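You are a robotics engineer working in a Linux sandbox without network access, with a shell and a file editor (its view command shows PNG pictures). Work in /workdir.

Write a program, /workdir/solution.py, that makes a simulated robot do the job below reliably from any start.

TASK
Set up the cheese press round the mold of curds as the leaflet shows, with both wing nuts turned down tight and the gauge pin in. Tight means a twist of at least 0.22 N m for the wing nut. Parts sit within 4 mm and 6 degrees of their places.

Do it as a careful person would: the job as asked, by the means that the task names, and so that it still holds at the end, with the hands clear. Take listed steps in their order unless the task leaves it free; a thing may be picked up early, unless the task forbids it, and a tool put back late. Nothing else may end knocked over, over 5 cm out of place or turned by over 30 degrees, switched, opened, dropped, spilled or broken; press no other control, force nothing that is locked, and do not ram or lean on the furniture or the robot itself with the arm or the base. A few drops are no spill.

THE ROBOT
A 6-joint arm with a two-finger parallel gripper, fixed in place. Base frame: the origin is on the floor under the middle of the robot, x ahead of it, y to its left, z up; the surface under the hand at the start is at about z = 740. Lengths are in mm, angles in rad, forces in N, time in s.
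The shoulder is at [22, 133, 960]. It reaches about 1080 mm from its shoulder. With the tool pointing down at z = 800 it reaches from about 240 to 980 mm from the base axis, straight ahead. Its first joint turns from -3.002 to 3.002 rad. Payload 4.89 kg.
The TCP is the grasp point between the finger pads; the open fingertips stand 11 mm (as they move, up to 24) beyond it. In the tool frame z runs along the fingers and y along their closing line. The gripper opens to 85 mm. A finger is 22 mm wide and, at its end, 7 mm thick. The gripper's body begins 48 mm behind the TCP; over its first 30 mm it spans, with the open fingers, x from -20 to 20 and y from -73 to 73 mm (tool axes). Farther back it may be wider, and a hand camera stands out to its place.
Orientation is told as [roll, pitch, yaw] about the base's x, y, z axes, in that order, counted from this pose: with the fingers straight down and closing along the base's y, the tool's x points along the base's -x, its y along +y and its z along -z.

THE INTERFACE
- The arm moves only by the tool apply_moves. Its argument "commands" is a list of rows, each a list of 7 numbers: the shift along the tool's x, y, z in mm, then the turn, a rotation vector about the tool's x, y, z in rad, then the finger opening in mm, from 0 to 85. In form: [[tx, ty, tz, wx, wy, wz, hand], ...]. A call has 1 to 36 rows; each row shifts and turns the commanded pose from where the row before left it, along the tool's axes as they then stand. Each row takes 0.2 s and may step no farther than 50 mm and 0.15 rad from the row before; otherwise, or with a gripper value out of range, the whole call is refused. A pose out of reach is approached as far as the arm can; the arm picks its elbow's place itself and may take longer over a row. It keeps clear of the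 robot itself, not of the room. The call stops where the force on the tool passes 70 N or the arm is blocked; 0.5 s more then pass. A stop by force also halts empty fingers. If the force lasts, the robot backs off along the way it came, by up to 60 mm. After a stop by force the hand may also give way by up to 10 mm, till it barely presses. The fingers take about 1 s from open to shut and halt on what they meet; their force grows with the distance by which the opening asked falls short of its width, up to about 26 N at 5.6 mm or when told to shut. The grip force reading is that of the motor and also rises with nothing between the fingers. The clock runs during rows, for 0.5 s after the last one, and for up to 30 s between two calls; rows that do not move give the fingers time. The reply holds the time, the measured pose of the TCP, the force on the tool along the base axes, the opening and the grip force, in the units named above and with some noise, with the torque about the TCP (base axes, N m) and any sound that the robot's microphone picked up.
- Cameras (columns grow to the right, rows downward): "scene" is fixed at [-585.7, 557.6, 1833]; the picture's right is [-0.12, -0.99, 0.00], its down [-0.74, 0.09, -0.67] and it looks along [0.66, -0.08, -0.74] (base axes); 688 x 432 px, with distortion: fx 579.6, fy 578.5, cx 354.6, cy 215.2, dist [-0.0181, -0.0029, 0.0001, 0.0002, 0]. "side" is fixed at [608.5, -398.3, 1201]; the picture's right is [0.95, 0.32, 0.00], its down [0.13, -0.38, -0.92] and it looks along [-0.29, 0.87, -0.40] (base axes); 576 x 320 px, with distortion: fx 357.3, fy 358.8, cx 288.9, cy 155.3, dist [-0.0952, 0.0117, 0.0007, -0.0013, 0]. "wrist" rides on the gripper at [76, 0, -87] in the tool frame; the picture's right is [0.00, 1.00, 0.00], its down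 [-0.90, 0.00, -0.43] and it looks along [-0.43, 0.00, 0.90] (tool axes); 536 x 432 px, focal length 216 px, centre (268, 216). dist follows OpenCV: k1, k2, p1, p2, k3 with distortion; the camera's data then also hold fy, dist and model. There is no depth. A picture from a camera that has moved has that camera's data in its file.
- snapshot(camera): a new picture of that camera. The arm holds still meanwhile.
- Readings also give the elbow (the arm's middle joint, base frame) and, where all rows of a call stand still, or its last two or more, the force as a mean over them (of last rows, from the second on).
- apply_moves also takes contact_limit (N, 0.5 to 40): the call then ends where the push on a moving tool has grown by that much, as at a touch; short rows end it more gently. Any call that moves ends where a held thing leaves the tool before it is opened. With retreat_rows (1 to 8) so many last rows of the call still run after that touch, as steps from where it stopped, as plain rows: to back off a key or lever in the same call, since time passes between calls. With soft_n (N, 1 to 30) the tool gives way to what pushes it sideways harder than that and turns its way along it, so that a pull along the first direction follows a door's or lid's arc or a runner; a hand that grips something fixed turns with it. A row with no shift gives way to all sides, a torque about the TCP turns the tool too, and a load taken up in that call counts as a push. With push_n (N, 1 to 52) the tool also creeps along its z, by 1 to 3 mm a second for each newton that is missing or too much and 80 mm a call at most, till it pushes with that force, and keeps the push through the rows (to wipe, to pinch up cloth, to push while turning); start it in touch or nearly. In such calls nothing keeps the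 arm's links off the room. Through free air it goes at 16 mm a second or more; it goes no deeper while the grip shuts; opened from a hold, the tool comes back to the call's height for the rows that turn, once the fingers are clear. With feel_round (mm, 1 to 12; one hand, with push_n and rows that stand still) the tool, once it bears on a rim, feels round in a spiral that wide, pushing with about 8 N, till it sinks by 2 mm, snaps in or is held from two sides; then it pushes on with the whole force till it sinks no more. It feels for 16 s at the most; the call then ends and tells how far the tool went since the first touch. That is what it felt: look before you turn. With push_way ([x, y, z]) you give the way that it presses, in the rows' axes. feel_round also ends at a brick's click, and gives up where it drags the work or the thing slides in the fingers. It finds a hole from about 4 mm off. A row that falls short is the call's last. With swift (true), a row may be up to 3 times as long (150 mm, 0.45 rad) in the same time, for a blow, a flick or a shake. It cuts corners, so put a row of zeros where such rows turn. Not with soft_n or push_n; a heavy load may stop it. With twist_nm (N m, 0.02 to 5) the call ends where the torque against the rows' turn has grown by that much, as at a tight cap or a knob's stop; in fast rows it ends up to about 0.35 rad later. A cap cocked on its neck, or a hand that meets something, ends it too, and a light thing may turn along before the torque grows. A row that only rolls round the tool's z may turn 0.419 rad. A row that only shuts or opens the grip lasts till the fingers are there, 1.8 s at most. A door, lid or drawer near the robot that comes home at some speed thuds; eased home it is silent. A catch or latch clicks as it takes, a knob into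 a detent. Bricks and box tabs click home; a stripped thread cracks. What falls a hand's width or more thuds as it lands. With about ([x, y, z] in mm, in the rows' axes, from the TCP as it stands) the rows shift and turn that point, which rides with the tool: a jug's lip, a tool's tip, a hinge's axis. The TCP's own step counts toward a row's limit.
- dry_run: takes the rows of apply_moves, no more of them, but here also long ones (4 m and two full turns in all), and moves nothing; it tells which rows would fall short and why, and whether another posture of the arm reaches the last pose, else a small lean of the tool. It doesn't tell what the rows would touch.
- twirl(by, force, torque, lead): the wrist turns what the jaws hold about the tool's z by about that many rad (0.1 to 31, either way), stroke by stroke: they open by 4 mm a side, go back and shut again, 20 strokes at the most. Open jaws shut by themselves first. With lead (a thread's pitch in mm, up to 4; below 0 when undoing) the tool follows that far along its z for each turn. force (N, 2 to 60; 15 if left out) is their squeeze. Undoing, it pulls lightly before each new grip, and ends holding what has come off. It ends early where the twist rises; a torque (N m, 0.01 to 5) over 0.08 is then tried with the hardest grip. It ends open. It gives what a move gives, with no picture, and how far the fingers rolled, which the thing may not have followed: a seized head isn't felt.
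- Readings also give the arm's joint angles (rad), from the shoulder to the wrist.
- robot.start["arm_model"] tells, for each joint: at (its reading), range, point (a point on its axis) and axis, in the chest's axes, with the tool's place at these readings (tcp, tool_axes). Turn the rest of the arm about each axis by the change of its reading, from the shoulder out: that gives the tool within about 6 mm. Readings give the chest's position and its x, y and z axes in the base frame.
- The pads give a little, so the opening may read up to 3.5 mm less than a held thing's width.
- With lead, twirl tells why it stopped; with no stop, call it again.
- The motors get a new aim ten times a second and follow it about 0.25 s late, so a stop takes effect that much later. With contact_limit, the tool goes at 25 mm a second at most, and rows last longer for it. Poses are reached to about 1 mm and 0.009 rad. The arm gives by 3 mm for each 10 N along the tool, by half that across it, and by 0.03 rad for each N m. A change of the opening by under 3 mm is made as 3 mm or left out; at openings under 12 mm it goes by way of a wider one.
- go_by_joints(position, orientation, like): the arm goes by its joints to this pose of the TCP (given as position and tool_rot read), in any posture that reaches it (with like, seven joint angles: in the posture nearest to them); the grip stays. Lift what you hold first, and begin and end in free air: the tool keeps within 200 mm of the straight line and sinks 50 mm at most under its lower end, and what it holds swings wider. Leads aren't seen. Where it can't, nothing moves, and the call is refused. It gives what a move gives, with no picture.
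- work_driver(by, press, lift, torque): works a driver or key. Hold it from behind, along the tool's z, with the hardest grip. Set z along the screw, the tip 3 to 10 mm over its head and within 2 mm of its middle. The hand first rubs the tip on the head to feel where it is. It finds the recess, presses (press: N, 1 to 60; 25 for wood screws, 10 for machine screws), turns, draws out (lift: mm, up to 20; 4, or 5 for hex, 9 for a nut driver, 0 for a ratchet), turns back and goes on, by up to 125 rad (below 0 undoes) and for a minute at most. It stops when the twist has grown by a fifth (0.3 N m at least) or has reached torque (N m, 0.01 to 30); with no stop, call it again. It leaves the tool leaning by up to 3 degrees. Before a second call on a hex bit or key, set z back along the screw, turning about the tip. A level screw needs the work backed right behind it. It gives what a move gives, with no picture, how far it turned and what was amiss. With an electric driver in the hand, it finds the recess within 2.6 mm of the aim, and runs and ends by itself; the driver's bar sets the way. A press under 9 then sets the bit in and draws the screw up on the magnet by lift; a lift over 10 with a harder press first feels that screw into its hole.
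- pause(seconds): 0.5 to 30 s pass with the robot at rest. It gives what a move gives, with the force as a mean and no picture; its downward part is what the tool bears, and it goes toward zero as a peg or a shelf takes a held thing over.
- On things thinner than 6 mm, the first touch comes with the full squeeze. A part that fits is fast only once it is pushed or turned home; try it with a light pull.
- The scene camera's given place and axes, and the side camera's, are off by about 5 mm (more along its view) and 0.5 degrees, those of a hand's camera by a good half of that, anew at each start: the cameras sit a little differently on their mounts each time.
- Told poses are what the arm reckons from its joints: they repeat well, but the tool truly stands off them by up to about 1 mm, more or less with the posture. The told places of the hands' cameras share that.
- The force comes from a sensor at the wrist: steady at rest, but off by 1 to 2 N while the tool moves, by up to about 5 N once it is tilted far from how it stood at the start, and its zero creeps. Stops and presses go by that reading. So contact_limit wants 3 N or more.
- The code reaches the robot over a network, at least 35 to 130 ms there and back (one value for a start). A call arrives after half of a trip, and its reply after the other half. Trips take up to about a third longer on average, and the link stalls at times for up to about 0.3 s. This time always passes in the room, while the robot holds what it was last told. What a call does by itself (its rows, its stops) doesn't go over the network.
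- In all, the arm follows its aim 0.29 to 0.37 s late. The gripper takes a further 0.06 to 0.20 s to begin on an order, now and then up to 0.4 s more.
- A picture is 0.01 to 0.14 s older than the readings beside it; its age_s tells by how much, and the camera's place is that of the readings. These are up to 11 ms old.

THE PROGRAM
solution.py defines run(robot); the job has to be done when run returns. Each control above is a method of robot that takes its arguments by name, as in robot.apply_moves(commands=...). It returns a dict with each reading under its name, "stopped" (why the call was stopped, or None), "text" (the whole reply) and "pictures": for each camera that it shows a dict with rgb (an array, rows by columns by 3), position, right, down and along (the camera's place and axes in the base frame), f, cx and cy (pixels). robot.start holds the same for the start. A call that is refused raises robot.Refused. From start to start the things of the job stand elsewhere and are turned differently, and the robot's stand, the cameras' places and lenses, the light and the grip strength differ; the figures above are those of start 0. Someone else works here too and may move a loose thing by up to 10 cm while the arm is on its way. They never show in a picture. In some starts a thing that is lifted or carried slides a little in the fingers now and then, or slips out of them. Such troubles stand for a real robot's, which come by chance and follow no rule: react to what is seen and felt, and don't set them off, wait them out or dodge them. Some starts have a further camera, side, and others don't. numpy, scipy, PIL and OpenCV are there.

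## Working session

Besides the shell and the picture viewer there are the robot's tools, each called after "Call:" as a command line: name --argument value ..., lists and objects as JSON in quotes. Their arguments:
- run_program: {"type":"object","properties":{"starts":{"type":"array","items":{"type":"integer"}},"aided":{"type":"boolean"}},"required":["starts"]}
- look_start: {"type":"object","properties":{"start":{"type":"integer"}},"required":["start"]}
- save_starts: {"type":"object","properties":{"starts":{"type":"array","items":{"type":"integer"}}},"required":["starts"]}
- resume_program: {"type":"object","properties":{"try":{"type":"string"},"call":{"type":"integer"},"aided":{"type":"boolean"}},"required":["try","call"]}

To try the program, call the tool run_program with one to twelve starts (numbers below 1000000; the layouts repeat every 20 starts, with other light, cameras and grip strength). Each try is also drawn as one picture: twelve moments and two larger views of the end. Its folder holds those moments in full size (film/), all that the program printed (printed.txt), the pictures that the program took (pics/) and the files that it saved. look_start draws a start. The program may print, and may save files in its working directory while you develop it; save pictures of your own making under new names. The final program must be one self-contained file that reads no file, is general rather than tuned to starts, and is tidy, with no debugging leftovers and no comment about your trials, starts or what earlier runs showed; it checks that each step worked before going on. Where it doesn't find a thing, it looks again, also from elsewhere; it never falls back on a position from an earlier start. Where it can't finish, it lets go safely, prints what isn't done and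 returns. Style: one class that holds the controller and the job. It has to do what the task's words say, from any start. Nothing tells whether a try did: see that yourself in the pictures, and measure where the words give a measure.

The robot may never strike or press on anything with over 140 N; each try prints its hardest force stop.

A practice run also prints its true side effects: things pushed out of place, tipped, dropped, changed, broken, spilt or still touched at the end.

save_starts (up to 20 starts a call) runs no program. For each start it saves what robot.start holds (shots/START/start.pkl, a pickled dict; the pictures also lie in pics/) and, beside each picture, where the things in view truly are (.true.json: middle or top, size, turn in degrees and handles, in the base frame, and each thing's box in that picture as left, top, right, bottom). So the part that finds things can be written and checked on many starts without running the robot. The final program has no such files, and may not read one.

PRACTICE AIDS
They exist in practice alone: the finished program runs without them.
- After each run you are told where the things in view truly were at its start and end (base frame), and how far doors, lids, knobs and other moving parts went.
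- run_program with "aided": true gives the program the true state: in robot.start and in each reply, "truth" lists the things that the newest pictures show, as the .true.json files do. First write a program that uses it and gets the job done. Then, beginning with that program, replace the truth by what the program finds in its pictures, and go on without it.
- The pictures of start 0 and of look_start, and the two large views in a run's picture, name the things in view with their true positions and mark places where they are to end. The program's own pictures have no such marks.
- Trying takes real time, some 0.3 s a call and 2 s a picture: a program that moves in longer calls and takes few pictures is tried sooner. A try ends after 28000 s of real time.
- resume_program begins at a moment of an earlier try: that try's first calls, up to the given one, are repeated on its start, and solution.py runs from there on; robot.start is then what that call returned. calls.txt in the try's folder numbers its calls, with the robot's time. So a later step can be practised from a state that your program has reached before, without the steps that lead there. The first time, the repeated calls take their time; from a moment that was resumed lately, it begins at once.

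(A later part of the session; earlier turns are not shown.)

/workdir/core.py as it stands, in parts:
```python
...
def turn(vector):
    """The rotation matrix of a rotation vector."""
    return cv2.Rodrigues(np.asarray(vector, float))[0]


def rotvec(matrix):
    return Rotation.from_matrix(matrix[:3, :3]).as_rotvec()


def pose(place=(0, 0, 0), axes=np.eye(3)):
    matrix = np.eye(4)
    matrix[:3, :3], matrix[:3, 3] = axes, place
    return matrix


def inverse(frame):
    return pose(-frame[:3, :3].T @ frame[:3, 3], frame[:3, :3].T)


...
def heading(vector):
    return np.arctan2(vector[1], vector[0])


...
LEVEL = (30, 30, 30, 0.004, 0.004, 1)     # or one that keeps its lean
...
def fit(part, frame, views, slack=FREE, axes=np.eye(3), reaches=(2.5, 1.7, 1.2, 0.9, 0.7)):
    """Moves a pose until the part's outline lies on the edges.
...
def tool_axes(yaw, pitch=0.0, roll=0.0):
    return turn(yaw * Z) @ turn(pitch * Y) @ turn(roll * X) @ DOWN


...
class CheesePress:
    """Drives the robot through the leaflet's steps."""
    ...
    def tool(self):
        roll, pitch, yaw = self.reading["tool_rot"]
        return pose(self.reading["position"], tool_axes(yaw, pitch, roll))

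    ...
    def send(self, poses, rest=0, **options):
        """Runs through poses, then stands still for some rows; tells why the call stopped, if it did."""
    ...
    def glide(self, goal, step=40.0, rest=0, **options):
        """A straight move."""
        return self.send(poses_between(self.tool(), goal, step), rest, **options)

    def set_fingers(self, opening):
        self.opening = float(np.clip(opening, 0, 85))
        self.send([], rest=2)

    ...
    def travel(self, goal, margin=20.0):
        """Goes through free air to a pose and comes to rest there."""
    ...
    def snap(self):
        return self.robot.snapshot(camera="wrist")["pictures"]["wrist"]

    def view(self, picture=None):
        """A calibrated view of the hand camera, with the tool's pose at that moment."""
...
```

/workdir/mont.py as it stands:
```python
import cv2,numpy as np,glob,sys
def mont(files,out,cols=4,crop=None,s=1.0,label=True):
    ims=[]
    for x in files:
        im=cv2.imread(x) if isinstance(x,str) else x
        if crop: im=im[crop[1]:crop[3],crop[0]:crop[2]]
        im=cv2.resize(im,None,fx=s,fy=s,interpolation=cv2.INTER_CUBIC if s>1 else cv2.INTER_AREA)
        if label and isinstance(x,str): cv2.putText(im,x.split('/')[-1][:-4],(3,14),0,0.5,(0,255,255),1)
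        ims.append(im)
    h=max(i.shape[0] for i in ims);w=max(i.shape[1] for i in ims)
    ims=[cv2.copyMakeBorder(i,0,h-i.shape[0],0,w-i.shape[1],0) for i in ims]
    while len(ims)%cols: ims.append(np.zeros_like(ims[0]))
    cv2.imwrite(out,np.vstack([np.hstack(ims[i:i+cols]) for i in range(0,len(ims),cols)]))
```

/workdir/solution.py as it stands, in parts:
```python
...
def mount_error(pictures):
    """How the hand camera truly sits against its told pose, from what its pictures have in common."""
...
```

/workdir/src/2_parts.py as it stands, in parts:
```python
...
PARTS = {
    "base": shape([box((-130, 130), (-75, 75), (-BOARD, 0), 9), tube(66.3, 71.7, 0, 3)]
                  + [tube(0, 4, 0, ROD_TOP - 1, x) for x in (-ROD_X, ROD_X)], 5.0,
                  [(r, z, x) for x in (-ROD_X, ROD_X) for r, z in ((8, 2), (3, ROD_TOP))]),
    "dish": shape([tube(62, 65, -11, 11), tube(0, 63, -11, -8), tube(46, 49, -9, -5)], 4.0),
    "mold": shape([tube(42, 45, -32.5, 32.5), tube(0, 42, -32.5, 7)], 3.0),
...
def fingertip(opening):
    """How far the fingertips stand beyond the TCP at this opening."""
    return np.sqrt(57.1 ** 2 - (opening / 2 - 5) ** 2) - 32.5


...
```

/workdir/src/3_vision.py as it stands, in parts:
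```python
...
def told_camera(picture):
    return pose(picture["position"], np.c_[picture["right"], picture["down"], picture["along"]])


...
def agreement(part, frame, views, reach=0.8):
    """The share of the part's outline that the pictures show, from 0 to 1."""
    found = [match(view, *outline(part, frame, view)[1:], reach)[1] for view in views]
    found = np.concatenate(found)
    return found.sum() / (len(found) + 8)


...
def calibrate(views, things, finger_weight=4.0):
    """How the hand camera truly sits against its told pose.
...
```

```bash
cd /workdir && cat src/5_control.py collect.py viz.py build.py
```

```text
# ---------------------------------------------------------------------------- the controller and the job

class CheesePress:
    """Drives the robot through the leaflet's steps."""

    def __init__(self, robot):
        self.robot, self.reading = robot, robot.start
        model = robot.start["arm_model"]
        self.turning = [i for i, axis in enumerate(model["axis"]) if any(axis)]
        at, limits, points, axes = (np.array(model[key], float)[self.turning]
                                    for key in ("at", "range", "point", "axis"))
        self.arm = SimpleNamespace(
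            at=at, limits=limits, points=points, axes=unit(axes),
            chest=pose(robot.start["chest position"], np.transpose(robot.start["chest axes"])),
            tool=pose(model["tcp"], Rotation.from_matrix(np.transpose(model["tool_axes"])).as_matrix()))
        self.opening = 85.0             # as last asked for
        self.table = 740.0              # the height of the table's top
        self.mat = None                 # the mat's solids and pose
        self.things = []                # all that is known to stand about
        self.held = None                # the thing in the fingers; its pose is then in the tool frame
        self.mount = inverse(self.tool()) @ told_camera(robot.start["pictures"]["wrist"])
        self.mount_error = np.eye(4)

    # ------------------------------------------------------------------------ moving

    def tool(self):
        roll, pitch, yaw = self.reading["tool_rot"]
        return pose(self.reading["position"], tool_axes(yaw, pitch, roll))

    def joints(self):
        return np.array(self.reading["joint angles"], float)[self.turning]

    def send(self, poses, rest=0, **options):
        """Runs through poses, then stands still for some rows; tells why the call stopped, if it did."""
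        rows, last = [], self.tool()
        for target in poses:
            step = inverse(last) @ target
            rows.append([*step[:3, 3].tolist(), *rotvec(step).tolist(), float(self.opening)])
            last = target
        rows += [[0.0] * 6 + [float(self.opening)]] * rest
        for first in range(0, len(rows), 36):
            self.reading = self.robot.apply_moves(commands=rows[first:first + 36], **options)
            if self.reading["stopped"]:
                return self.reading["stopped"]
        return None

    def glide(self, goal, step=40.0, rest=0, **options):
        """A straight move."""
        return self.send(poses_between(self.tool(), goal, step), rest, **options)

    def set_fingers(self, opening):
        self.opening = float(np.clip(opening, 0, 85))
        self.send([], rest=2)

    def obstacles(self, ignore=()):
        """Points on all the things that the arm has to keep off."""
        return np.vstack([[(0, 0, -1e4)]] + [
            carry(thing.pose, thing.part.skin) for thing in self.things
            if thing is not self.held and not any(thing is other for other in ignore)])

    def clearance(self, tool, opening, points, joints=None):
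        """The narrowest gap between the hand, with its load and the arm, and the points."""
        near = carry(inverse(tool), points[np.linalg.norm(points - tool[:3, 3], axis=1) < 230])
        gaps = [60.0, *distance_to(hand(opening), near)]
        if self.held is not None:
            gaps += [*distance_to(self.held.part.solids, carry(inverse(self.held.pose), near))]
        if joints is not None:
            middles, radii = arm_balls(self.arm, joints)
            gaps += [*(middles[:, 2] - radii - self.table - MAT)]
            high = points[points[:, 2] > (middles[:, 2] - radii).min() - 30]
            if len(high):
                gaps += [*(cKDTree(high).query(middles)[0] - radii)]
        return min(gaps)

    def within_limits(self, joints, margin=0.04):
        return joints is not None and bool(
            ((joints > self.arm.limits[:, 0] + margin) & (joints < self.arm.limits[:, 1] - margin)).all()
            and abs(np.sin(joints[4])) > 0.25)

    def posture(self, tool):
        """The joint angles for a pose, elbow up as at the start, or None where it is out of reach."""
        joints = self.arm.at.copy()
        start = arm_pose(self.arm, joints)[0]
        joints[0] += heading(tool[:3, 3]) - heading(start[:3, 3])
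        start = arm_pose(self.arm, joints)[0]
        level = pose(tool[:3, 3], swing(start[:3, 2], tool[:3, 2]) @ start[:3, :3])
        for stage in poses_between(start, level, 300)[2::3] + [level]:
            joints = arm_joints(self.arm, stage, joints)
            if joints is None:
                return None
        joints[5] = (joints[5] + rotvec(inverse(level) @ tool)[2] + np.pi) % (2 * np.pi) - np.pi
        return joints if self.within_limits(joints) else None

    def way_to(self, goal, margin):
        """Poses of a free way to a goal: straight if that will do, else up, across and down."""
        start, points = self.tool(), self.obstacles()
        opening = self.reading["grip_width"]
        margin = min(margin, self.clearance(start, opening, points, self.joints()) - 1.5,
                     self.clearance(goal, opening, points, self.posture(goal)) - 1.5)
        low = min(start[2, 3], goal[2, 3])
        for height in (None, 130, 190, 260, 310, 370):
            over = [start, goal] if height is None else [
                shifted(end, max(0, self.table + height - end[2, 3]) * Z) for end in (start, goal)]
            if height is None and low < self.table + 95 and flat_distance(start[:3, 3], goal[:3, 3]) > 30:
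                continue
            for long_way in (False, True):
                way = poses_between(*over, long_way=long_way)
                if over[0][2, 3] > start[2, 3]:
                    way = poses_between(start, over[0]) + [over[0]] + way
                if over[1][2, 3] > goal[2, 3]:
                    way = way + [over[1]] + poses_between(over[1], goal)
                joints, free = self.joints(), True
                for before, tool in zip([start] + way, way):
                    joints = arm_joints(self.arm, tool, joints)
                    if not self.within_limits(joints, 0.01):
                        break
                    halfway = shifted(tool, (before - tool)[:3, 3] / 2)
                    free = min(self.clearance(tool, opening, points, joints),
                               self.clearance(halfway, opening, points)) >= margin
                    if not free:
                        break
                else:
                    return way
                if not free and joints is not None and long_way:
                    break
        return None

    def travel(self, goal, margin=20.0):
        """Goes through free air to a pose and comes to rest there."""
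        way = self.way_to(goal, margin)
        if way is None:
            raise Setback("no free way for the arm")
        stop = self.send(way, rest=1)
        if stop:
            raise Setback(stop)

    # ------------------------------------------------------------------------ looking

    def snap(self):
        return self.robot.snapshot(camera="wrist")["pictures"]["wrist"]

    def view(self, picture=None):
        """A calibrated view of the hand camera, with the tool's pose at that moment."""
        picture = self.snap() if picture is None else picture
        told = told_camera(picture)
        tool = told @ inverse(self.mount)
        solids = hand(self.reading["grip_width"])
        view = make_view(picture, told @ self.mount_error, [(solids[:1] + solids[4:], tool)])
        view.tool = tool
        return view

import pickle
NAMES={'cheese press base':'base','whey dish':'dish','curd mold':'mold','follower disc':'follower','pusher block':'pusher','press bar':'press bar','top bar':'top bar','spring seat':'seat','press spring':'spring','brass collar':'collar','gauge pin':'pin','wing nut':'nut'}
def run(robot):
    import time
    c=CheesePress(robot); shots=[]; t0=time.process_time()
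    for x in robot.start['truth']:
        k=NAMES.get(x['name'])
        if k: c.things.append(SimpleNamespace(kind=k,part=PARTS[k],pose=pose(np.array(x['centre'])-(79*Z if k=='base' else 0),turn(Z*np.radians(x['yaw'])))))
    B=[t for t in c.things if t.kind=='base'][0].pose
    u=B[:3,0]*np.sign(B[0,0]); v=np.cross(Z,u); yaw=heading(v); P=B[:3,3]*[1,1,0]
    def shot(T,tag):
        if c.posture(T) is None or c.clearance(T,85,c.obstacles(),c.posture(T))<15: print('skip',tag); return
        try: c.travel(T)
        except Setback as e: print(tag,e); return
        p=dict(c.snap()); p['tag']=tag; p['reading']={k:w for k,w in c.reading.items() if k not in('pictures','text','truth')}; shots.append(p)
    for du,dv,z,dy,pit in ((0,-70,1060,0,-.4),(0,-70,1060,0,.35),(0,-70,1060,1.5,0),(0,-70,1060,-1.5,0),(-160,-80,1010,0,0),(-330,-100,950,0,0),(0,-120,1010,0,0),(200,-100,1000,0,0),(300,-10,930,0,0),(300,-130,930,0,0),(450,-130,930,0,0),(450,-10,930,0,0)):
        shot(pose(P+du*u+dv*v+z*Z,tool_axes(yaw+dy,pit)),'survey')
    for i,t in enumerate(c.things):
        if t.kind in('base','press bar','top bar','pin'): continue
        h=880 if t.kind=='mold' else 862
        for du,dv in ((0,70),(-65,-5),(65,-5)):
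            shot(pose(t.pose[:3,3]*[1,1,0]+du*u+dv*v+h*Z,tool_axes(yaw)),i)
    pickle.dump(dict(shots=shots,truth=robot.start['truth'],start={k:w for k,w in robot.start.items()},end=c.reading.get('truth')),open('shots.pkl','wb'))
    print(time.process_time()-t0)
from core import *
import core,pickle,json,glob
from mont import mont
a_=0.4307;b_=np.sqrt(1-a_*a_)
NOMINAL=pose([76.3,.4,-85.5],np.array([[0,-b_,-a_],[1,0,0],[0,-a_,b_]]))
def view_of(p,err,opening=85):
    cam=told_camera(p); tool=cam@inverse(NOMINAL)
    v=make_view(p,cam@err,[([s for i,s in enumerate(hand(opening+0)) if i not in(1,2)],tool)]); v.tool=tool; return v
def draw(v,items,centre=None,half=40,s=5,edges=False,gamma=0.7,text=None):
    if centre is None: centre=items[0][1][:3,3]
    c=project(v,np.array(centre,float)); x0,y0=(c-half).round().astype(int)
    im=np.asarray(v.picture['rgb'])[:,:,::-1]
    im=cv2.warpAffine(np.ascontiguousarray(im),np.array([[s,0,-x0*s],[0,s,-y0*s]],float),(int(2*half*s),int(2*half*s)),flags=cv2.INTER_CUBIC)
    im=(255*(im/255.)**gamma).astype(np.uint8)
    if edges:
        for p,w in zip(v.places,v.weights):
            q=((p-(x0,y0))*s).round().astype(int)
            if (q>=0).all() and (q<len(im)).all(): cv2.circle(im,tuple(map(int,q)),1,(0,int(255*w),255),-1)
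    for part,f in items:
        _,px,n=outline(part,f,v)
        if len(px)==0: continue
        w=match(v,px,n,.8)[1]
        for p,ww in zip(px,w): cv2.circle(im,tuple(map(int,((p-(x0,y0))*s).round())),1,(0,255,0) if ww>.4 else (255,0,255),-1)
    if text: cv2.putText(im,text,(3,14),0,0.45,(0,255,255),1)
    return im
NAMES={'cheese press base':'base','whey dish':'dish','curd mold':'mold','follower disc':'follower','pusher block':'pusher','press bar':'press bar','top bar':'top bar','spring seat':'seat','press spring':'spring','brass collar':'collar','gauge pin':'pin','wing nut':'nut'}
def dataset(path,n=8,fw=4):
    d=pickle.load(open(path+'/shots.pkl','rb'))
    d['truth']=[dict(x,kind=NAMES[x['name']]) for x in d['truth'] if x['name'] in NAMES]
    m=np.array([inverse(pose(p['reading']['position'],tool_axes(*p['reading']['tool_rot'][::-1])))@told_camera(p) for p in d['shots']]).mean(0)
    NOMINAL[:]=pose(m[:3,3],Rotation.from_matrix(m[:3,:3]).as_matrix())
    d['views']=[view_of(p,np.eye(4)) for p in d['shots']]
    for v in d['views']: v.tag=v.picture['tag']
    d['things']=[SimpleNamespace(kind=x['kind'],part=PARTS[x['kind']],pose=pose(np.array(x['centre'])-(75*Z if x['kind']=='base' else 0),turn(Z*np.radians(x['yaw'])))) for x in d['truth']]
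    d['err']=calibrate(d['views'][:n],[t for t in d['things'] if t.kind in('base','press bar','top bar')],fw)
    for v in d['views'][n:]: v.camera=v.camera@d['err']
    return d
def hough(frame,views,rs,zs):
    H=np.zeros((len(zs),len(rs)))
    for i,z in enumerate(zs):
        for j,r in enumerate(rs):
            part=SimpleNamespace(solids=[],edges=circle(r,z,max(r/7,1)),step=2)
            H[i,j]=agreement(part,frame,views,0.5)
    return H
def top(v,frame,xr,yr,res=1.0):
    Xg,Yg=np.meshgrid(np.arange(*xr,res),np.arange(yr[1],yr[0],-res))
    P=carry(frame,np.stack([Xg,Yg,0*Xg],-1)); uv=project(v,P).astype(np.float32)
    im=cv2.remap(np.asarray(v.picture['rgb'])[:,:,::-1].copy(),uv[...,0],uv[...,1],cv2.INTER_CUBIC)
    m=visible(v,P.reshape(-1,3)).reshape(Xg.shape)
    return im,m,np.linalg.norm(P-v.camera[:3,3],axis=-1)
import glob,sys
src=''.join(open(f).read() for f in sorted(glob.glob('/workdir/src/[0-9]_*.py')))
src=src.rstrip()+'\n'
open('/workdir/core.py','w').write(src)
if len(sys.argv)>1:
    open('/workdir/solution.py','w').write(src+('' if sys.argv[1]=='final' else '\n\n'+open(sys.argv[1]).read()))
```

View /workdir/start0/pics/000_scene.png

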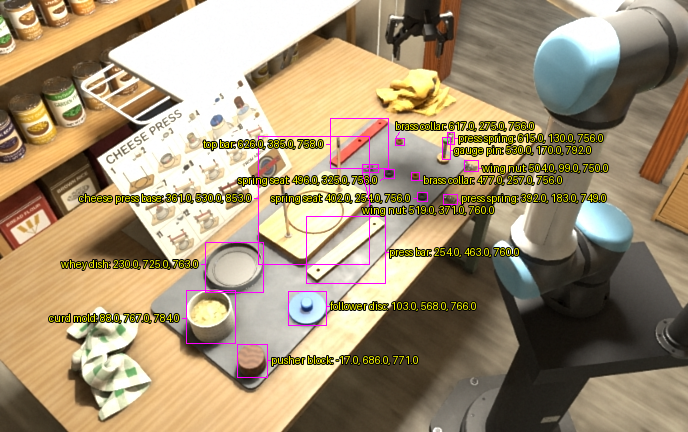

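```bash
cd /workdir && python3 tool_list.py | head -80; cat tool_list.py; cat mont.py; ls runs runs/006_start1 runs/005_start0 pics; cat shots/1/all.json | head -60
```

```text
== 0 [519.7, 272.4, 1102.9] 16 216 col(477,257,756) col(617,275,756) BASE(361,530,853 y-45) mold(88,767,784) foll(103,568,766) pin(530,170,792) pbar(254,463,760 y130) spr(615,130,756) spr(392,183,749 T90) push(-17,686,771) seat(402,254,756) seat(496,325,756) tbar(626,385,758 y-45) dish(230,725,763) nut(504,99,750 T82) nut(519,371,760 T90)
== 1 [405.0, 208.3, 1046.7] 16 216 col(637,282,756) col(706,304,756) BASE(396,566,853 y-45) mold(124,803,784) foll(87,580,764 T14) pin(566,205,792) pbar(337,422,760 y-34) spr(454,301,768) spr(554,158,768) push(6,785,768 T24) seat(675,244,753 T52) seat(598,416,756) tbar(661,421,758 y-45) dish(265,760,763) nut(445,197,749 T90) nut(648,198,749 T89)
== 2 [448.3, 341.7, 1018.5] 16 216 col(780,274,756) col(621,233,756) BASE(573,582,853 y133) mold(265,803,784) foll(293,654,766) pin(707,205,792) pbar(374,492,760 y-18) spr(781,365,768) spr(542,292,768) push(179,679,771) seat(626,173,744) seat(589,308,756) tbar(802,421,758 y-45) dish(406,760,763) nut(663,304,760 T90) nut(694,447,760 T90)
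== 3 [565.6, 312.9, 1012.6] 16 216 col(643,165,744) col(679,209,744) BASE(431,601,853 y-45) mold(159,838,784) foll(123,615,764 T14) pin(601,240,792) pbar(325,495,760 y-45) spr(641,451,768) spr(576,486,768) push(215,684,771) seat(675,273,756) seat(422,264,744) tbar(697,456,758 y-45) dish(301,795,763) nut(438,324,760 T90) nut(516,332,760 T90)
== 4 [207.5, 423.8, 1020.9] 16 216 col(618,204,756) col(545,264,756) BASE(396,566,853 y-45) mold(124,803,784) foll(147,612,766) pin(566,205,792) pbar(290,460,760 y-45) spr(491,155,756) spr(633,257,768) push(-32,744,769 T26) seat(571,320,756) seat(428,230,744) tbar(661,421,758 y-45) dish(265,760,763) nut(619,348,760 T90) nut(580,161,760 T90)
== 5 [153.0, 433.7, 1092.1] 16 216 col(506,337,756) col(674,359,756) BASE(431,672,853 y-45) mold(159,909,784) foll(127,668,762 T12) pin(601,311,792) pbar(325,566,760 y-45) spr(648,572,768) spr(462,306,756) push(58,850,771) seat(509,260,744) seat(509,448,756) tbar(762,481,758 y-129) dish(301,866,763) nut(477,399,760 T90) nut(629,387,760 T90)
== 6 [560.5, -2.8, 1100.0] 16 216 col(476,165,744) col(423,255,751 T52) BASE(431,530,853 y-45) mold(159,767,784) foll(155,562,766) pin(601,170,792) pbar(308,442,760 y-49) spr(673,141,749 T90) spr(649,297,768) push(66,637,771) seat(580,272,756) seat(749,234,744) tbar(697,385,758 y-45) dish(301,725,763) nut(640,221,760 T90) nut(601,113,760 T90)
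== 7 [425.4, 309.7, 1030.1] 16 216 col(833,241,744) col(694,294,756) BASE(467,495,853 y-45) mold(194,732,784) foll(198,571,766) pin(636,134,792) pbar(361,389,760 y-45) spr(678,122,768) spr(735,214,768) push(88,656,771) seat(653,360,756) seat(659,36,744) tbar(732,350,758 y-45) dish(336,689,763) nut(516,158,750 T89) nut(730,147,749 T139)
== 8 [185.1, 490.4, 1104.5] 16 216 col(734,423,756) col(764,479,756) BASE(467,707,853 y-45) mold(194,944,784) foll(223,795,766) pin(636,346,792) pbar(328,636,760 y-61) spr(530,431,768) spr(559,304,749 T90) push(78,805,768 T23) seat(709,520,756) seat(627,271,752 T50) tbar(728,593,758 y142) dish(336,902,763) nut(496,488,760 T90) nut(711,362,760 T90)
== 9 [403.2, 488.1, 1053.6] 16 216 col(605,259,756) col(665,272,756) BASE(537,495,853 y-45) mold(265,732,784) foll(285,459,765 T16) pin(707,134,792) pbar(484,366,760 y136) spr(594,130,756) spr(614,198,768) push(163,603,771) seat(694,395,756) seat(751,308,756) tbar(802,350,758 y-45) dish(406,690,763) nut(678,172,760 T90) nut(682,82,760 T90)
== 10 [380.6, 381.0, 1083.8] 16 216 col(687,179,756) col(762,145,744) BASE(431,460,853 y-45) mold(159,697,784) foll(164,518,766) pin(601,99,792) pbar(350,305,760 y130) spr(498,48,756) spr(687,125,768) push(19,566,766 T16) seat(508,175,756) seat(555,258,756) tbar(724,314,758 y-148) dish(301,654,763) nut(480,226,760 T90) nut(615,11,748 T90)
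== 11 [261.9, 515.8, 1036.8] 16 216 col(697,274,756) col(573,326,756) BASE(502,672,853 y-45) mold(230,909,784) foll(258,760,766) pin(672,311,792) pbar(365,587,760 y-69) spr(768,460,768) spr(460,363,756) push(154,720,766 T18) seat(640,360,756) seat(732,411,756) tbar(767,527,758 y-45) dish(371,866,763) nut(660,514,760 T90) nut(549,460,760 T90)
== 12 [575.1, 203.8, 1012.2] 16 216 col(619,343,756) col(515,385,756) BASE(502,672,853 y-45) mold(230,909,784) foll(143,727,762 T12) pin(672,311,792) pbar(363,588,760 y-51) spr(677,422,768) spr(569,362,768) push(109,894,767 T20) seat(698,381,756) seat(771,322,744) tbar(721,559,758 y3) dish(371,866,763) nut(582,406,760 T90) nut(537,288,749 T90)
== 13 [387.5, 331.3, 1101.3] 16 216 col(698,418,756) col(551,200,744) BASE(490,619,853 y-47) mold(194,873,784) foll(176,671,766) pin(636,276,792) pbar(377,524,760 y-46) spr(602,360,768) spr(489,307,756) push(53,835,767 T21) seat(479,358,756) seat(540,392,756) tbar(684,528,758 y-153) dish(336,831,763) nut(592,315,760 T90) nut(622,183,749 T90)
== 14 [405.6, 437.0, 1053.1] 16 216 col(806,213,744) col(544,287,756) BASE(502,530,853 y-45) mold(230,767,784) foll(207,527,763 T13) pin(672,170,792) pbar(395,388,760 y163) spr(674,309,768) spr(661,128,768) push(145,633,771) seat(659,378,756) seat(553,132,744) tbar(749,381,758 y-48) dish(371,725,763) nut(597,204,760 T90) nut(849,261,749 T90)
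== 15 [-8.2, 436.2, 1103.2] 16 216 col(467,176,744) col(576,200,744) BASE(361,601,853 y-45) mold(88,838,784) foll(54,614,764 T14) pin(530,241,792) pbar(238,510,760 y-63) spr(639,297,768) spr(447,215,756) push(13,722,771) seat(590,331,756) seat(544,391,756) tbar(626,456,758 y-45) dish(230,796,763) nut(505,279,760 T90) nut(422,279,760 T90)
== 16 [549.5, -110.6, 1105.8] 16 216 col(624,251,756) col(612,101,744) BASE(537,495,853 y-45) mold(265,732,784) foll(223,552,766) pin(707,134,792) pbar(444,348,760 y103) spr(687,365,768) spr(664,333,768) push(128,696,768 T22) seat(776,221,756) seat(820,242,756) tbar(802,350,758 y-45) dish(406,690,763) nut(832,159,749 T90) nut(567,142,749 T90)
== 17 [317.1, 374.4, 1075.3] 16 216 col(638,262,756) col(438,332,756) BASE(414,583,853 y-46) mold(154,871,784) foll(160,624,766) pin(566,205,792) pbar(327,425,760 y134) spr(409,241,749 T90) spr(559,416,768) push(-28,690,766 T19) seat(525,235,756) seat(396,277,753 T90) tbar(661,421,758 y-45) dish(265,760,763) nut(714,273,750 T143) nut(456,216,750)
== 18 [488.9, 336.1, 1002.6] 16 216 col(519,158,751 T90) col(511,268,756) BASE(361,601,853 y-45) mold(88,838,784) foll(117,689,766) pin(530,241,792) pbar(254,495,760 y-45) spr(566,410,768) spr(638,287,768) push(-32,783,771) seat(474,337,756) seat(381,297,752 T44) tbar(626,456,758 y-45) dish(230,796,763) nut(439,255,760 T90) nut(557,190,750 T83)
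== 19 [314.8, 468.9, 1094.9] 16 216 col(471,117,744) col(544,10,744) BASE(467,424,853 y-45) mold(194,661,784) foll(200,398,764 T14) pin(636,64,792) pbar(407,265,760 y-24) spr(602,146,768) spr(787,158,768) push(60,534,767 T20) seat(496,51,744) seat(616,224,756) tbar(718,311,758 y145) dish(336,619,763) nut(602,-14,748 T90) nut(694,209,760 T90)
import json,pickle,sys
import numpy as np
for s in range(20):
    d=pickle.load(open(f'shots/{s}/start.pkl','rb'))
    T=[]
    for c in ('scene','wrist','side'):
        try:
            for x in json.load(open(f'shots/{s}/pics/000_{c}.true.json'))['things']:
                if not any(y['name']==x['name'] and y['centre']==x['centre'] for y in T): T.append(x)
        except FileNotFoundError: pass
    json.dump(T,open(f'shots/{s}/all.json','w'))
    ab={'cheese press base':'BASE','whey dish':'dish','curd mold':'mold','follower disc':'foll','pusher block':'push','press bar':'pbar','top bar':'tbar','spring seat':'seat','press spring':'spr','brass collar':'col','gauge pin':'pin','wing nut':'nut'}
    print('==',s,d['position'],len(T),round(d['pictures']['wrist']['f']),' '.join(f"{ab.get(x['name'],x['name'])}({x['centre'][0]:.0f},{x['centre'][1]:.0f},{x['centre'][2]:.0f}"+(f" y{x['yaw']:.0f}" if x['name'] in('cheese press base','press bar','top bar') else '')+(f" T{x['tilt']}" if x['tilt'] else '')+')' for x in sorted(T,key=lambda x:x['name'])))
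import cv2,numpy as np,glob,sys
def mont(files,out,cols=4,crop=None,s=1.0,label=True):
    ims=[]
    for x in files:
        im=cv2.imread(x) if isinstance(x,str) else x
        if crop: im=im[crop[1]:crop[3],crop[0]:crop[2]]
        im=cv2.resize(im,None,fx=s,fy=s,interpolation=cv2.INTER_CUBIC if s>1 else cv2.INTER_AREA)
        if label and isinstance(x,str): cv2.putText(im,x.split('/')[-1][:-4],(3,14),0,0.5,(0,255,255),1)
        ims.append(im)
    h=max(i.shape[0] for i in ims);w=max(i.shape[1] for i in ims)
    ims=[cv2.copyMakeBorder(i,0,h-i.shape[0],0,w-i.shape[1],0) for i in ims]
    while len(ims)%cols: ims.append(np.zeros_like(ims[0]))
    cv2.imwrite(out,np.vstack([np.hstack(ims[i:i+cols]) for i in range(0,len(ims),cols)]))
pics:
a.png
b.png
l.png
m_a.png
m_b.png

runs:
002_start0
003_start0
004_start0
005_start0
006_start1
006_start17

runs/005_start0:
calls.txt
film
film.png
log.txt
pics
printed.txt
shots.pkl
solution.py

runs/006_start1:
calls.txt
film
film.png
pics
printed.txt
shots.pkl
solution.py
[{"name": "cheese press base", "centre": [396.0, 566.0, 853.0], "size": [260.0, 150.0, 202.0], "yaw": -45.0, "tilt": 0, "foot_top_z": [752.0, 954.0], "box": [302, 147, 404, 267]}, {"name": "whey dish", "centre": [265.0, 760.0, 763.0], "size": [130.0, 130.0, 22.0], "yaw": -45.0, "tilt": 0, "foot_top_z": [752.0, 774.0], "box": [254, 251, 311, 292]}, {"name": "curd mold", "centre": [124.0, 803.0, 784.0], "size": [90.0, 90.0, 65.0], "yaw": -45.0, "tilt": 0, "foot_top_z": [752.0, 817.0], "box": [245, 281, 292, 334]}, {"name": "follower disc", "centre": [87.0, 580.0, 764.0], "size": [82.0, 82.0, 29.0], "yaw": 153.0, "tilt": 14, "foot_top_z": [737.0, 790.0], "box": [359, 299, 397, 331]}, {"name": "pusher block", "centre": [6.0, 785.0, 768.0], "size": [54.0, 54.0, 38.0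], "yaw": 117.0, "tilt": 24, "foot_top_z": [737.0, 799.0], "box": [268, 337, 302, 371]}, {"name": "press bar", "centre": [337.0, 422.0, 760.0], "size": [230.0, 34.0, 16.0], "yaw": -34.0, "tilt": 0, "foot_top_z": [752.0, 768.0], "box": [394, 210, 434, 267]}, {"name": "top bar", "centre": [661.0, 421.0, 758.0], "size": [230.0, 28.0, 12.0], "yaw": -45.0, "tilt": 0, "foot_top_z": [752.0, 764.0], "box": [359, 159, 406, 196]}, {"name": "spring seat", "centre": [675.0, 244.0, 753.0], "size": [26.0, 26.0, 8.0], "yaw": 40.0, "tilt": 52, "foot_top_z": [739.0, 767.0], "box": [434, 167, 443, 172]}, {"name": "press spring", "centre": [454.0, 301.0, 768.0], "size": [18.0, 18.0, 32.0], "yaw": 149.0, "tilt": 0, "foot_top_z": [752.0, 784.0], "box": [443, 199, 450, 212]}, {"name": "brass collar", "centre": [637.0, 282.0, 756.0], "size": [22.0, 22.0, 8.0], "yaw": 127.0, "tilt": 0, "foot_top_z": [752.0, 760.0], "box": [427, 174, 434, 180]}, {"name": "spring seat", "centre": [598.0, 416.0, 756.0], "size": [26.0, 26.0, 8.0], "yaw": 120.0, "tilt": 0, "foot_top_z": [752.0, 760.0], "box": [386, 185, 395, 191]}, {"name": "press spring", "centre": [554.0, 158.0, 768.0], "size": [18.0, 18.0, 32.0], "yaw": 135.0, "tilt": 0, "foot_top_z": [752.0, 784.0], "box": [478, 175, 486, 188]}, {"name": "brass collar", "centre": [706.0, 304.0, 756.0], "size": [22.0, 22.0, 8.0], "yaw": -94.0, "tilt": 0, "foot_top_z": [752.0, 760.0], "box": [414, 164, 420, 170]}, {"name": "gauge pin", "centre": [566.0, 205.0, 792.0], "size": [18.0, 18.0, 80.0], "yaw": -45.0, "tilt": 0, "foot_top_z": [752.0, 832.0], "box": [462, 161, 470, 183]}, {"name": "wing nut", "centre": [445.0, 197.0, 749.0], "size": [42.0, 17.0, 21.0], "yaw": -175.0, "tilt": 90, "foot_top_z": [740.0, 757.0], "box": [477, 204, 488, 214]}, {"name": "wing nut",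 "centre": [648.0, 198.0, 749.0], "size": [42.0, 17.0, 21.0], "yaw": -89.0, "tilt": 89, "foot_top_z": [734.0, 764.0], "box": [450, 170, 463, 177]}]
```

```bash
cd /workdir && mkdir -p ck && cat > devlib.py <<'EOF'
import pickle,time,os,numpy as np,cv2
NAMES={'cheese press base':'base','whey dish':'dish','curd mold':'mold','follower disc':'follower','pusher block':'pusher','press bar':'press bar','top bar':'top bar','spring seat':'seat','press spring':'spring','brass collar':'collar','gauge pin':'pin','wing nut':'nut'}
np.set_printoptions(precision=2,suppress=True,linewidth=200)
def log(*a):
    with open('log.txt','a') as f: print(*a,file=f)
class Spy:
    def __init__(s,robot,n=0): s.r=robot; s.n=n; s.start=robot.start; s.Refused=robot.Refused; s.truth=robot.start.get('truth'); s.shots=[]; s.quiet=False
    def __getattr__(s,name):
        f=getattr(s.r,name)
        def call(**k):
            r=f(**k); s.n+=1
            if r.get('truth'): s.truth=r['truth']
            if name!='snapshot' and 'position' in r:
                o={a:b for a,b in k.items() if a!='commands'}
                s.last=r
                log('  #%d %s n=%d %s t=%.0f p=%s r=%s F=%s M=%s w=%.1f g=%.0f j6=%.2f %s %s'%(s.n,name[:5],len(k.get('commands',[])),o or '',r['clock'],np.array(r['position']),np.degrees(r['tool_rot']).round(1),np.array(r['ft_force']),np.array(r['torque']),r['grip_width'],r['grip_force'],r['joint angles'][-1],r['stopped'] or '',{a:b for a,b in r.items() if a not in('clock','position','tool_rot','ft_force','torque','grip_width','grip_force','joint angles','elbow','chest position','chest axes','stopped','text','pictures','truth')} or ''))
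            elif name=='snapshot': log('  #%d snap %s'%(s.n,k['camera']))
            return r
        return call
def save(c,name,**extra):
    d={k:v for k,v in vars(c).items() if k!='robot'}
    pickle.dump((d,c.robot.n,extra,os.getcwd()),open('/workdir/ck/%s.pkl'%name,'wb')); print('ck',name,c.robot.n)
def load(cls,robot,name):
    d,n,extra,cwd=pickle.load(open('/workdir/ck/%s.pkl'%name,'rb'))
    c=cls.__new__(cls); vars(c).update(d); c.robot=Spy(robot,n); return c,extra
def tru(c,kind):
    return [(x['centre'],x['yaw'],x['tilt']) for x in c.robot.truth if NAMES.get(x['name'])==kind]
EOF
cat > t1.py <<'EOF'
from devlib import *
def setup(robot):
    c=CheesePress(Spy(robot))
    for x in robot.start['truth']:
        k=NAMES.get(x['name'])
        if k: c.things.append(SimpleNamespace(kind=k,part=PARTS[k],pose=pose(np.array(x['centre'])-(75*Z if k=='base' else 0),turn(Z*np.radians(x['yaw'])))))
    B=[t for t in c.things if t.kind=='base'][0].pose
    u=B[:3,0]*np.sign(B[0,0]); v=np.cross(Z,u); yaw=heading(v); P=B[:3,3]*[1,1,0]
    views=[];ms=[]
    for du,dv,z,dy,pit in ((0,-70,1060,0,-.4),(0,-70,1060,0,.35),(0,-70,1060,1.5,0),(0,-70,1060,-1.5,0),(200,-100,1000,0,0),(0,-120,1010,0,0)):
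        c.travel(pose(P+du*u+dv*v+z*Z,tool_axes(yaw+dy,pit)))
        p=c.snap(); ms.append(inverse(c.tool())@told_camera(p)); views.append(p)
    m=np.mean(ms,0); c.mount=pose(m[:3,3],Rotation.from_matrix(m[:3,:3]).as_matrix())
    views=[c.view(p) for p in views]
    c.mount_error=calibrate(views,[t for t in c.things if t.kind in('base','press bar','top bar')],0)
    print(c.mount_error[:3,3],rotvec(c.mount_error)*100,[t.pose[:3,3] for t in c.things if t.kind=='base'])
    return c,views,u,v,yaw,P
def run(robot):
    c,views,u,v,yaw,P=setup(robot)
    shots=[w.picture for w in views]
    bar=[t for t in c.things if t.kind=='press bar'][0]
    for dy in (0,1.5,-1.5,2.6):
        T=pose(bar.pose[:3,3]*[1,1,0]-70*u-20*v+830*Z,tool_axes(yaw+dy))
        try: c.travel(T); shots.append(c.snap())
        except Setback as e: print(dy,e)
    pickle.dump(dict(shots=shots,mount=c.mount,things=c.things),open('shots.pkl','wb'))
    # touch
    Q=P-260*u-60*v
    for w in (85,42,20,0):
        c.opening=w
        c.travel(pose(Q+790*Z,tool_axes(yaw+1.57)))
        c.set_fingers(w)
        c.glide(pose(Q+(752+fingertip(w)+4)*Z,tool_axes(yaw+1.57)),rest=2)
        s=c.glide(pose(Q+(752+fingertip(w)-6)*Z,tool_axes(yaw+1.57)),step=1,contact_limit=4)
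        c.send([],rest=3)
        print(w,c.reading['grip_width'],'tip',c.reading['position'][2]-752,'model',fingertip(w),c.reading['ft_force'],s)
        c.glide(pose(Q+790*Z,tool_axes(yaw+1.57)))
    c.set_fingers(85)
    nut=[t for t in c.things if t.kind=='nut' and t.pose[0,3]<500][0]
    vs=[]
    for du,dv in ((0,70),(-65,-5),(65,-5)):
        c.travel(pose(nut.pose[:3,3]*[1,1,0]+du*u+dv*v+862*Z,tool_axes(yaw))); vs.append(c.view())
    nut.pose=fit(nut.part,nut.pose,vs,LEVEL); print(nut.pose,agreement(nut.part,nut.pose,vs))
    save(c,'a17',u=u,v=v,yaw=yaw,P=P)
EOF
python3 build.py t1.py
```

```text
(no output)
```

Call:
run_program --starts '[17]' --aided true

```text
start 17: the program crashed; ended at 0 s after 0 calls; force stops 0; side effects: none; picture: runs/007_start17/film.png
truly, at the start (base frame, mm): cheese press base middle [414.0, 583.0, 853.0], turned -46.0 degrees; whey dish middle [265.0, 760.0, 763.0], turned -45.0 degrees; curd mold middle [154.0, 871.0, 784.0], turned -129.0 degrees; follower disc middle [160.0, 624.0, 766.0], turned 145.0 degrees; pusher block middle [-28.0, 690.0, 766.0], turned -92.0 degrees; press bar middle [327.0, 425.0, 760.0], turned 134.0 degrees; top bar middle [661.0, 421.0, 758.0], turned -45.0 degrees; spring seat middle [525.0, 235.0, 756.0], turned 105.0 degrees; press spring middle [409.0, 241.0, 749.0], turned 134.0 degrees; brass collar middle [638.0, 262.0, 756.0], turned 170.0 degrees; spring seat middle [396.0, 277.0, 753.0], turned -43.0 degrees; press spring middle [559.0, 416.0, 768.0], turned 138.0 degrees; brass collar middle [438.0, 332.0, 756.0], turned -171.0 degrees; gauge pin middle [566.0, 205.0, 792.0], turned -45.0 degrees; wing nut middle [714.0, 273.0, 750.0], turned 69.0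 degrees; wing nut middle [456.0, 216.0, 750.0], turned 118.0 degrees
truly, at the end (base frame, mm): cheese press base middle [414.0, 583.0, 853.0], turned -46.0 degrees; whey dish middle [265.0, 760.0, 763.0], turned -45.0 degrees; curd mold middle [154.0, 871.0, 784.0], turned -129.0 degrees; follower disc middle [160.0, 624.0, 766.0], turned 145.0 degrees; pusher block middle [-28.0, 690.0, 766.0], turned -92.0 degrees; press bar middle [327.0, 425.0, 760.0], turned 134.0 degrees; top bar middle [661.0, 421.0, 758.0], turned -45.0 degrees; spring seat middle [525.0, 235.0, 756.0], turned 105.0 degrees; press spring middle [409.0, 241.0, 749.0], turned 134.0 degrees; brass collar middle [638.0, 262.0, 756.0], turned 170.0 degrees; spring seat middle [396.0, 277.0, 753.0], turned -43.0 degrees; press spring middle [559.0, 416.0, 768.0], turned 138.0 degrees; brass collar middle [438.0, 332.0, 756.0], turned -171.0 degrees; gauge pin middle [566.0, 205.0, 792.0], turned -45.0 degrees; wing nut middle [714.0, 273.0, 750.0], turned 69.0 degrees; wing nut middle [456.0, 216.0, 750.0], turned 118.0 degrees
Traceback (most recent call last):
  File "solution.py", line 646, in <module>
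    from devlib import *
ModuleNotFoundError: No module named 'devlib'
```

```bash
cd /workdir && sed -i '1s/.*/import sys; sys.path.insert(0,"\/workdir")\nfrom devlib import */' t1.py && python3 build.py t1.py
```

```text
(no output)
```

Call:
run_program --starts '[17]' --aided true

```text
start 17: the program ran to its end; ended at 83 s after 51 calls; force stops 0; side effects: none; picture: runs/008_start17/film.png
truly, at the start (base frame, mm): cheese press base middle [414.0, 583.0, 853.0], turned -46.0 degrees; whey dish middle [265.0, 760.0, 763.0], turned -45.0 degrees; curd mold middle [154.0, 871.0, 784.0], turned -129.0 degrees; follower disc middle [160.0, 624.0, 766.0], turned 145.0 degrees; pusher block middle [-28.0, 690.0, 766.0], turned -92.0 degrees; press bar middle [327.0, 425.0, 760.0], turned 134.0 degrees; top bar middle [661.0, 421.0, 758.0], turned -45.0 degrees; spring seat middle [525.0, 235.0, 756.0], turned 105.0 degrees; press spring middle [409.0, 241.0, 749.0], turned 134.0 degrees; brass collar middle [638.0, 262.0, 756.0], turned 170.0 degrees; spring seat middle [396.0, 277.0, 753.0], turned -43.0 degrees; press spring middle [559.0, 416.0, 768.0], turned 138.0 degrees; brass collar middle [438.0, 332.0, 756.0], turned -171.0 degrees; gauge pin middle [566.0, 205.0, 792.0], turned -45.0 degrees; wing nut middle [714.0, 273.0, 750.0], turned 69.0 degrees; wing nut middle [456.0, 216.0, 750.0], turned 118.0 degrees
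truly, at the end (base frame, mm): cheese press base middle [414.0, 583.0, 853.0], turned -46.0 degrees; whey dish middle [236.0, 772.0, 763.0], turned -22.0 degrees; curd mold middle [154.0, 871.0, 784.0], turned -129.0 degrees; follower disc middle [160.0, 624.0, 766.0], turned 145.0 degrees; pusher block middle [-28.0, 690.0, 766.0], turned -91.0 degrees; press bar middle [327.0, 425.0, 760.0], turned 134.0 degrees; top bar middle [661.0, 421.0, 758.0], turned -45.0 degrees; spring seat middle [525.0, 235.0, 756.0], turned 105.0 degrees; press spring middle [409.0, 241.0, 749.0], turned 134.0 degrees; brass collar middle [638.0, 262.0, 756.0], turned 170.0 degrees; spring seat middle [396.0, 277.0, 753.0], turned -43.0 degrees; press spring middle [559.0, 416.0, 768.0], turned 138.0 degrees; brass collar middle [438.0, 332.0, 756.0], turned -171.0 degrees; gauge pin middle [566.0, 205.0, 792.0], turned -45.0 degrees; wing nut middle [714.0, 273.0, 750.0], turned 69.0 degrees; wing nut middle [456.0, 216.0, 750.0], turned 118.0 degrees
[0.92 0.82 1.73] [ 0.46  0.04 -0.78] [array([413.5 , 584.6 , 776.88])]
85 85.8 tip 17.100000000000023 model 10.559958197843159 [-0.9, -0.3, 2.0] stopped in row 4: the force on the tool changed by as much as was asked; the commanded pose now lies on the row's line, as far along as the tool got
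42 42.0 tip 28.899999999999977 model 22.312498574686416 [-0.3, -0.2, 4.0] stopped in row 4: the force on the tool changed by as much as was asked; the commanded pose now lies on the row's line, as far along as the tool got
20 19.9 tip 30.600000000000023 model 24.380664553079903 [-0.4, 0.5, 2.4] stopped in row 4: the force on the tool changed by as much as was asked; the commanded pose now lies on the row's line, as far along as the tool got
0 3.1 tip 35.0 model 24.380664553079903 [0.1, -0.1, -0.8] stopped in row 3: the force on the tool changed by as much as was asked; the commanded pose now lies on the row's line, as far along as the tool got
[[ -0.47  -0.88   0.   455.83]
 [  0.88  -0.47  -0.   216.93]
 [  0.     0.     1.   749.61]
 [  0.     0.     0.     1.  ]] 0.5559411204066812
ck a17 51
```

```bash
cd /workdir && cut -c1-260 runs/008_start17/log.txt | sed -n 20,46p
```

```text
  #20 snap wrist
  #21 apply n=14  t=42 p=[190.6 727.8 789.7] r=[ -0.2   0.1 134.1] F=[ 0.   0.3 -0.4] M=[-0.04  0.01  0.  ] w=85.0 g=0 j6=-1.13  {"joints allow a turn about the tool's z of": [4.189, -1.92]}
  #22 apply n=2  t=43 p=[190.5 727.7 789.9] r=[ -0.2   0.1 134.1] F=[-0.1  0.1 -0.2] M=[-0.01 -0.01  0.01] w=85.0 g=0 j6=-1.13  {'mean force': [-0.22, 0.02, -0.02], "joints allow a turn about the tool's z of": [4.189, -1.92]}
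  #23 apply n=3  t=44 p=[190.4 728.6 769.1] r=[ -0.4  -0.1 133.6] F=[-0.2  0.3  4.1] M=[ 0.16 -0.14 -0.01] w=85.8 g=0 j6=-1.12  {'mean force': [-0.63, 0.73, 3.62], "joints allow a turn about the tool's z of": [4.189, -1.92]}
  #24 apply n=13 {'contact_limit': 4} t=46 p=[190.7 728.9 769.1] r=[ -0.3  -0.1 133.6] F=[-0.7 -0.1  2.1] M=[ 0.07 -0.12 -0.01] w=85.8 g=1 j6=-1.12 stopped in row 4: the force on the tool changed by as much as was asked; the commanded pose now lies on the row'
  #25 apply n=3  t=47 p=[190.7 728.9 769.1] r=[ -0.2  -0.1 133.6] F=[-0.9 -0.3  2. ] M=[ 0.12 -0.14 -0.02] w=85.8 g=0 j6=-1.12  {'mean force': [-0.82, -0.04, 2.1], "joints allow a turn about the tool's z of": [4.189, -1.92]}
  #26 apply n=1  t=48 p=[189.9 727.5 789.1] r=[  0.5   0.  134.1] F=[ 0.2  0.1 -0.6] M=[ 0.    0.02 -0.02] w=85.0 g=0 j6=-1.13  {"joints allow a turn about the tool's z of": [4.189, -1.92]}
  #27 apply n=2  t=50 p=[190.3 728.6 790.8] r=[ -0.3   0.1 134. ] F=[ 1.6  0.5 -0.2] M=[-0.03  0.02 -0.06] w=42.0 g=0 j6=-1.13  {"joints allow a turn about the tool's z of": [4.189, -1.92]}
  #28 apply n=2  t=51 p=[190.2 728.6 790.7] r=[ -0.3   0.1 134. ] F=[ 1.2  0.6 -0.5] M=[-0.02 -0.01 -0.06] w=42.0 g=0 j6=-1.13  {'mean force': [1.27, 0.65, -0.3], "joints allow a turn about the tool's z of": [4.189, -1.92]}
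  #29 apply n=3  t=52 p=[190.5 728.8 780.5] r=[ -0.5   0.2 134. ] F=[ 0.6 -0.2  6.6] M=[ 0.   -0.12 -0.02] w=42.3 g=0 j6=-1.13  {'mean force': [0.38, -0.03, 6.0], "joints allow a turn about the tool's z of": [4.189, -1.92]}
  #30 apply n=13 {'contact_limit': 4} t=53 p=[190.6 729.  780.6] r=[ -0.4   0.2 134. ] F=[-0.3 -0.6  3.7] M=[ 0.01 -0.07 -0.02] w=42.0 g=0 j6=-1.13 stopped in row 4: the force on the tool changed by as much as was asked; the commanded pose now lies on the row'
  #31 apply n=3  t=55 p=[190.4 728.6 780.9] r=[ -0.1  -0.1 134. ] F=[-0.3 -0.2  4. ] M=[-0.05 -0.12 -0.03] w=42.0 g=0 j6=-1.13  {'mean force': [-0.21, -0.48, 4.1], "joints allow a turn about the tool's z of": [4.189, -1.92]}
  #32 apply n=1  t=56 p=[190.  728.4 789.6] r=[  0.4   0.  134. ] F=[-0.3 -0.4 -0.4] M=[ 0.04 -0.02 -0.04] w=42.0 g=0 j6=-1.13  {"joints allow a turn about the tool's z of": [4.189, -1.92]}
  #33 apply n=2  t=57 p=[190.3 728.6 789.9] r=[ -0.1   0.3 134. ] F=[0.9 0.6 0. ] M=[ 0.   -0.08 -0.05] w=19.9 g=1 j6=-1.12  {"joints allow a turn about the tool's z of": [4.189, -1.92]}
  #34 apply n=2  t=58 p=[190.2 728.6 789.9] r=[ -0.1   0.3 134. ] F=[0.6 0.3 0.1] M=[ 0.03 -0.12 -0.05] w=19.9 g=1 j6=-1.12  {'mean force': [0.89, 0.27, 0.07], "joints allow a turn about the tool's z of": [4.189, -1.92]}
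  #35 apply n=3  t=59 p=[190.4 728.3 782.5] r=[ -0.2  -0.4 134. ] F=[-0.1  1.   4.7] M=[-0.02 -0.12  0.01] w=19.9 g=0 j6=-1.13  {'mean force': [-0.15, 0.91, 4.81], "joints allow a turn about the tool's z of": [4.189, -1.92]}
  #36 apply n=13 {'contact_limit': 4} t=61 p=[190.5 728.5 782.7] r=[ -0.3  -0.3 133.9] F=[-0.6 -0.1  2. ] M=[-0.1  -0.06 -0.02] w=19.6 g=0 j6=-1.13 stopped in row 4: the force on the tool changed by as much as was asked; the commanded pose now lies on the row'
  #37 apply n=3  t=62 p=[190.7 728.2 782.6] r=[ -0.1   0.2 134. ] F=[-0.4  0.5  2.4] M=[-0.08 -0.06  0.  ] w=19.9 g=0 j6=-1.13  {'mean force': [-0.86, 0.51, 2.08], "joints allow a turn about the tool's z of": [4.189, -1.92]}
  #38 apply n=1  t=63 p=[189.7 728.  789.5] r=[  0.   -0.5 133.9] F=[-0.1  0.1 -0.4] M=[ 0.   -0.01 -0.03] w=19.9 g=0 j6=-1.13  {"joints allow a turn about the tool's z of": [4.189, -1.92]}
  #39 apply n=2  t=64 p=[190.5 727.8 790.1] r=[  0.1   0.1 133.9] F=[-0.1 -0.3 -0.7] M=[0.08 0.05 0.  ] w=3.5 g=22 j6=-1.13  {"joints allow a turn about the tool's z of": [4.189, -1.92]}
  #40 apply n=2  t=65 p=[190.5 727.9 790.3] r=[  0.1   0.1 133.9] F=[-0.2 -0.7 -0.8] M=[ 0.1   0.03 -0.01] w=3.5 g=23 j6=-1.12  {'mean force': [-0.14, -0.34, -0.83], "joints allow a turn about the tool's z of": [4.189, -1.92]}
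  #41 apply n=3  t=67 p=[190.4 728.6 788.9] r=[ -0.1   0.3 133.8] F=[-2.4 -5.  17.2] M=[-0.16  0.02 -0.06] w=3.5 g=22 j6=-1.12  {'mean force': [-2.26, -5.35, 16.48], "joints allow a turn about the tool's z of": [4.189, -1.92]}
  #42 apply n=19 {'contact_limit': 4} t=68 p=[190.3 728.8 786.8] r=[  0.1   0.2 133.8] F=[-0.7 -0.1 -0.4] M=[-0.04 -0.07 -0.04] w=3.1 g=22 j6=-1.12 stopped in row 3: the force on the tool changed by as much as was asked; the commanded pose now lies on the row'
  #43 apply n=3  t=69 p=[190.4 728.9 787. ] r=[  0.1   0.2 133.8] F=[ 0.1 -0.1 -0.8] M=[-0.04  0.05 -0.05] w=3.1 g=21 j6=-1.12  {'mean force': [-0.28, -0.15, -0.58], "joints allow a turn about the tool's z of": [4.189, -1.92]}
  #44 apply n=1  t=70 p=[190.3 728.8 789.7] r=[  0.2   0.2 133.9] F=[-0.4 -0.3 -0.5] M=[ 0.01  0.03 -0.04] w=3.1 g=22 j6=-1.12  {"joints allow a turn about the tool's z of": [4.189, -1.92]}
  #45 apply n=2  t=72 p=[190.5 728.3 790.1] r=[ -0.1  -0.3 133.9] F=[-0.4  0.2 -0.6] M=[ 0.   -0.02 -0.02] w=85.0 g=0 j6=-1.13  {'mean force': [-0.28, 0.2, -0.73], "joints allow a turn about the tool's z of": [4.189, -1.92]}
  #46 apply n=28  t=79 p=[507.6 266.4 864.1] r=[-0.1  0.2 44.2] F=[-0.4  0.2 -0.2] M=[-0.01 -0.03 -0.01] w=85.0 g=0 j6=-0.49  {"joints allow a turn about the tool's z of": [3.491, -2.443]}
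```

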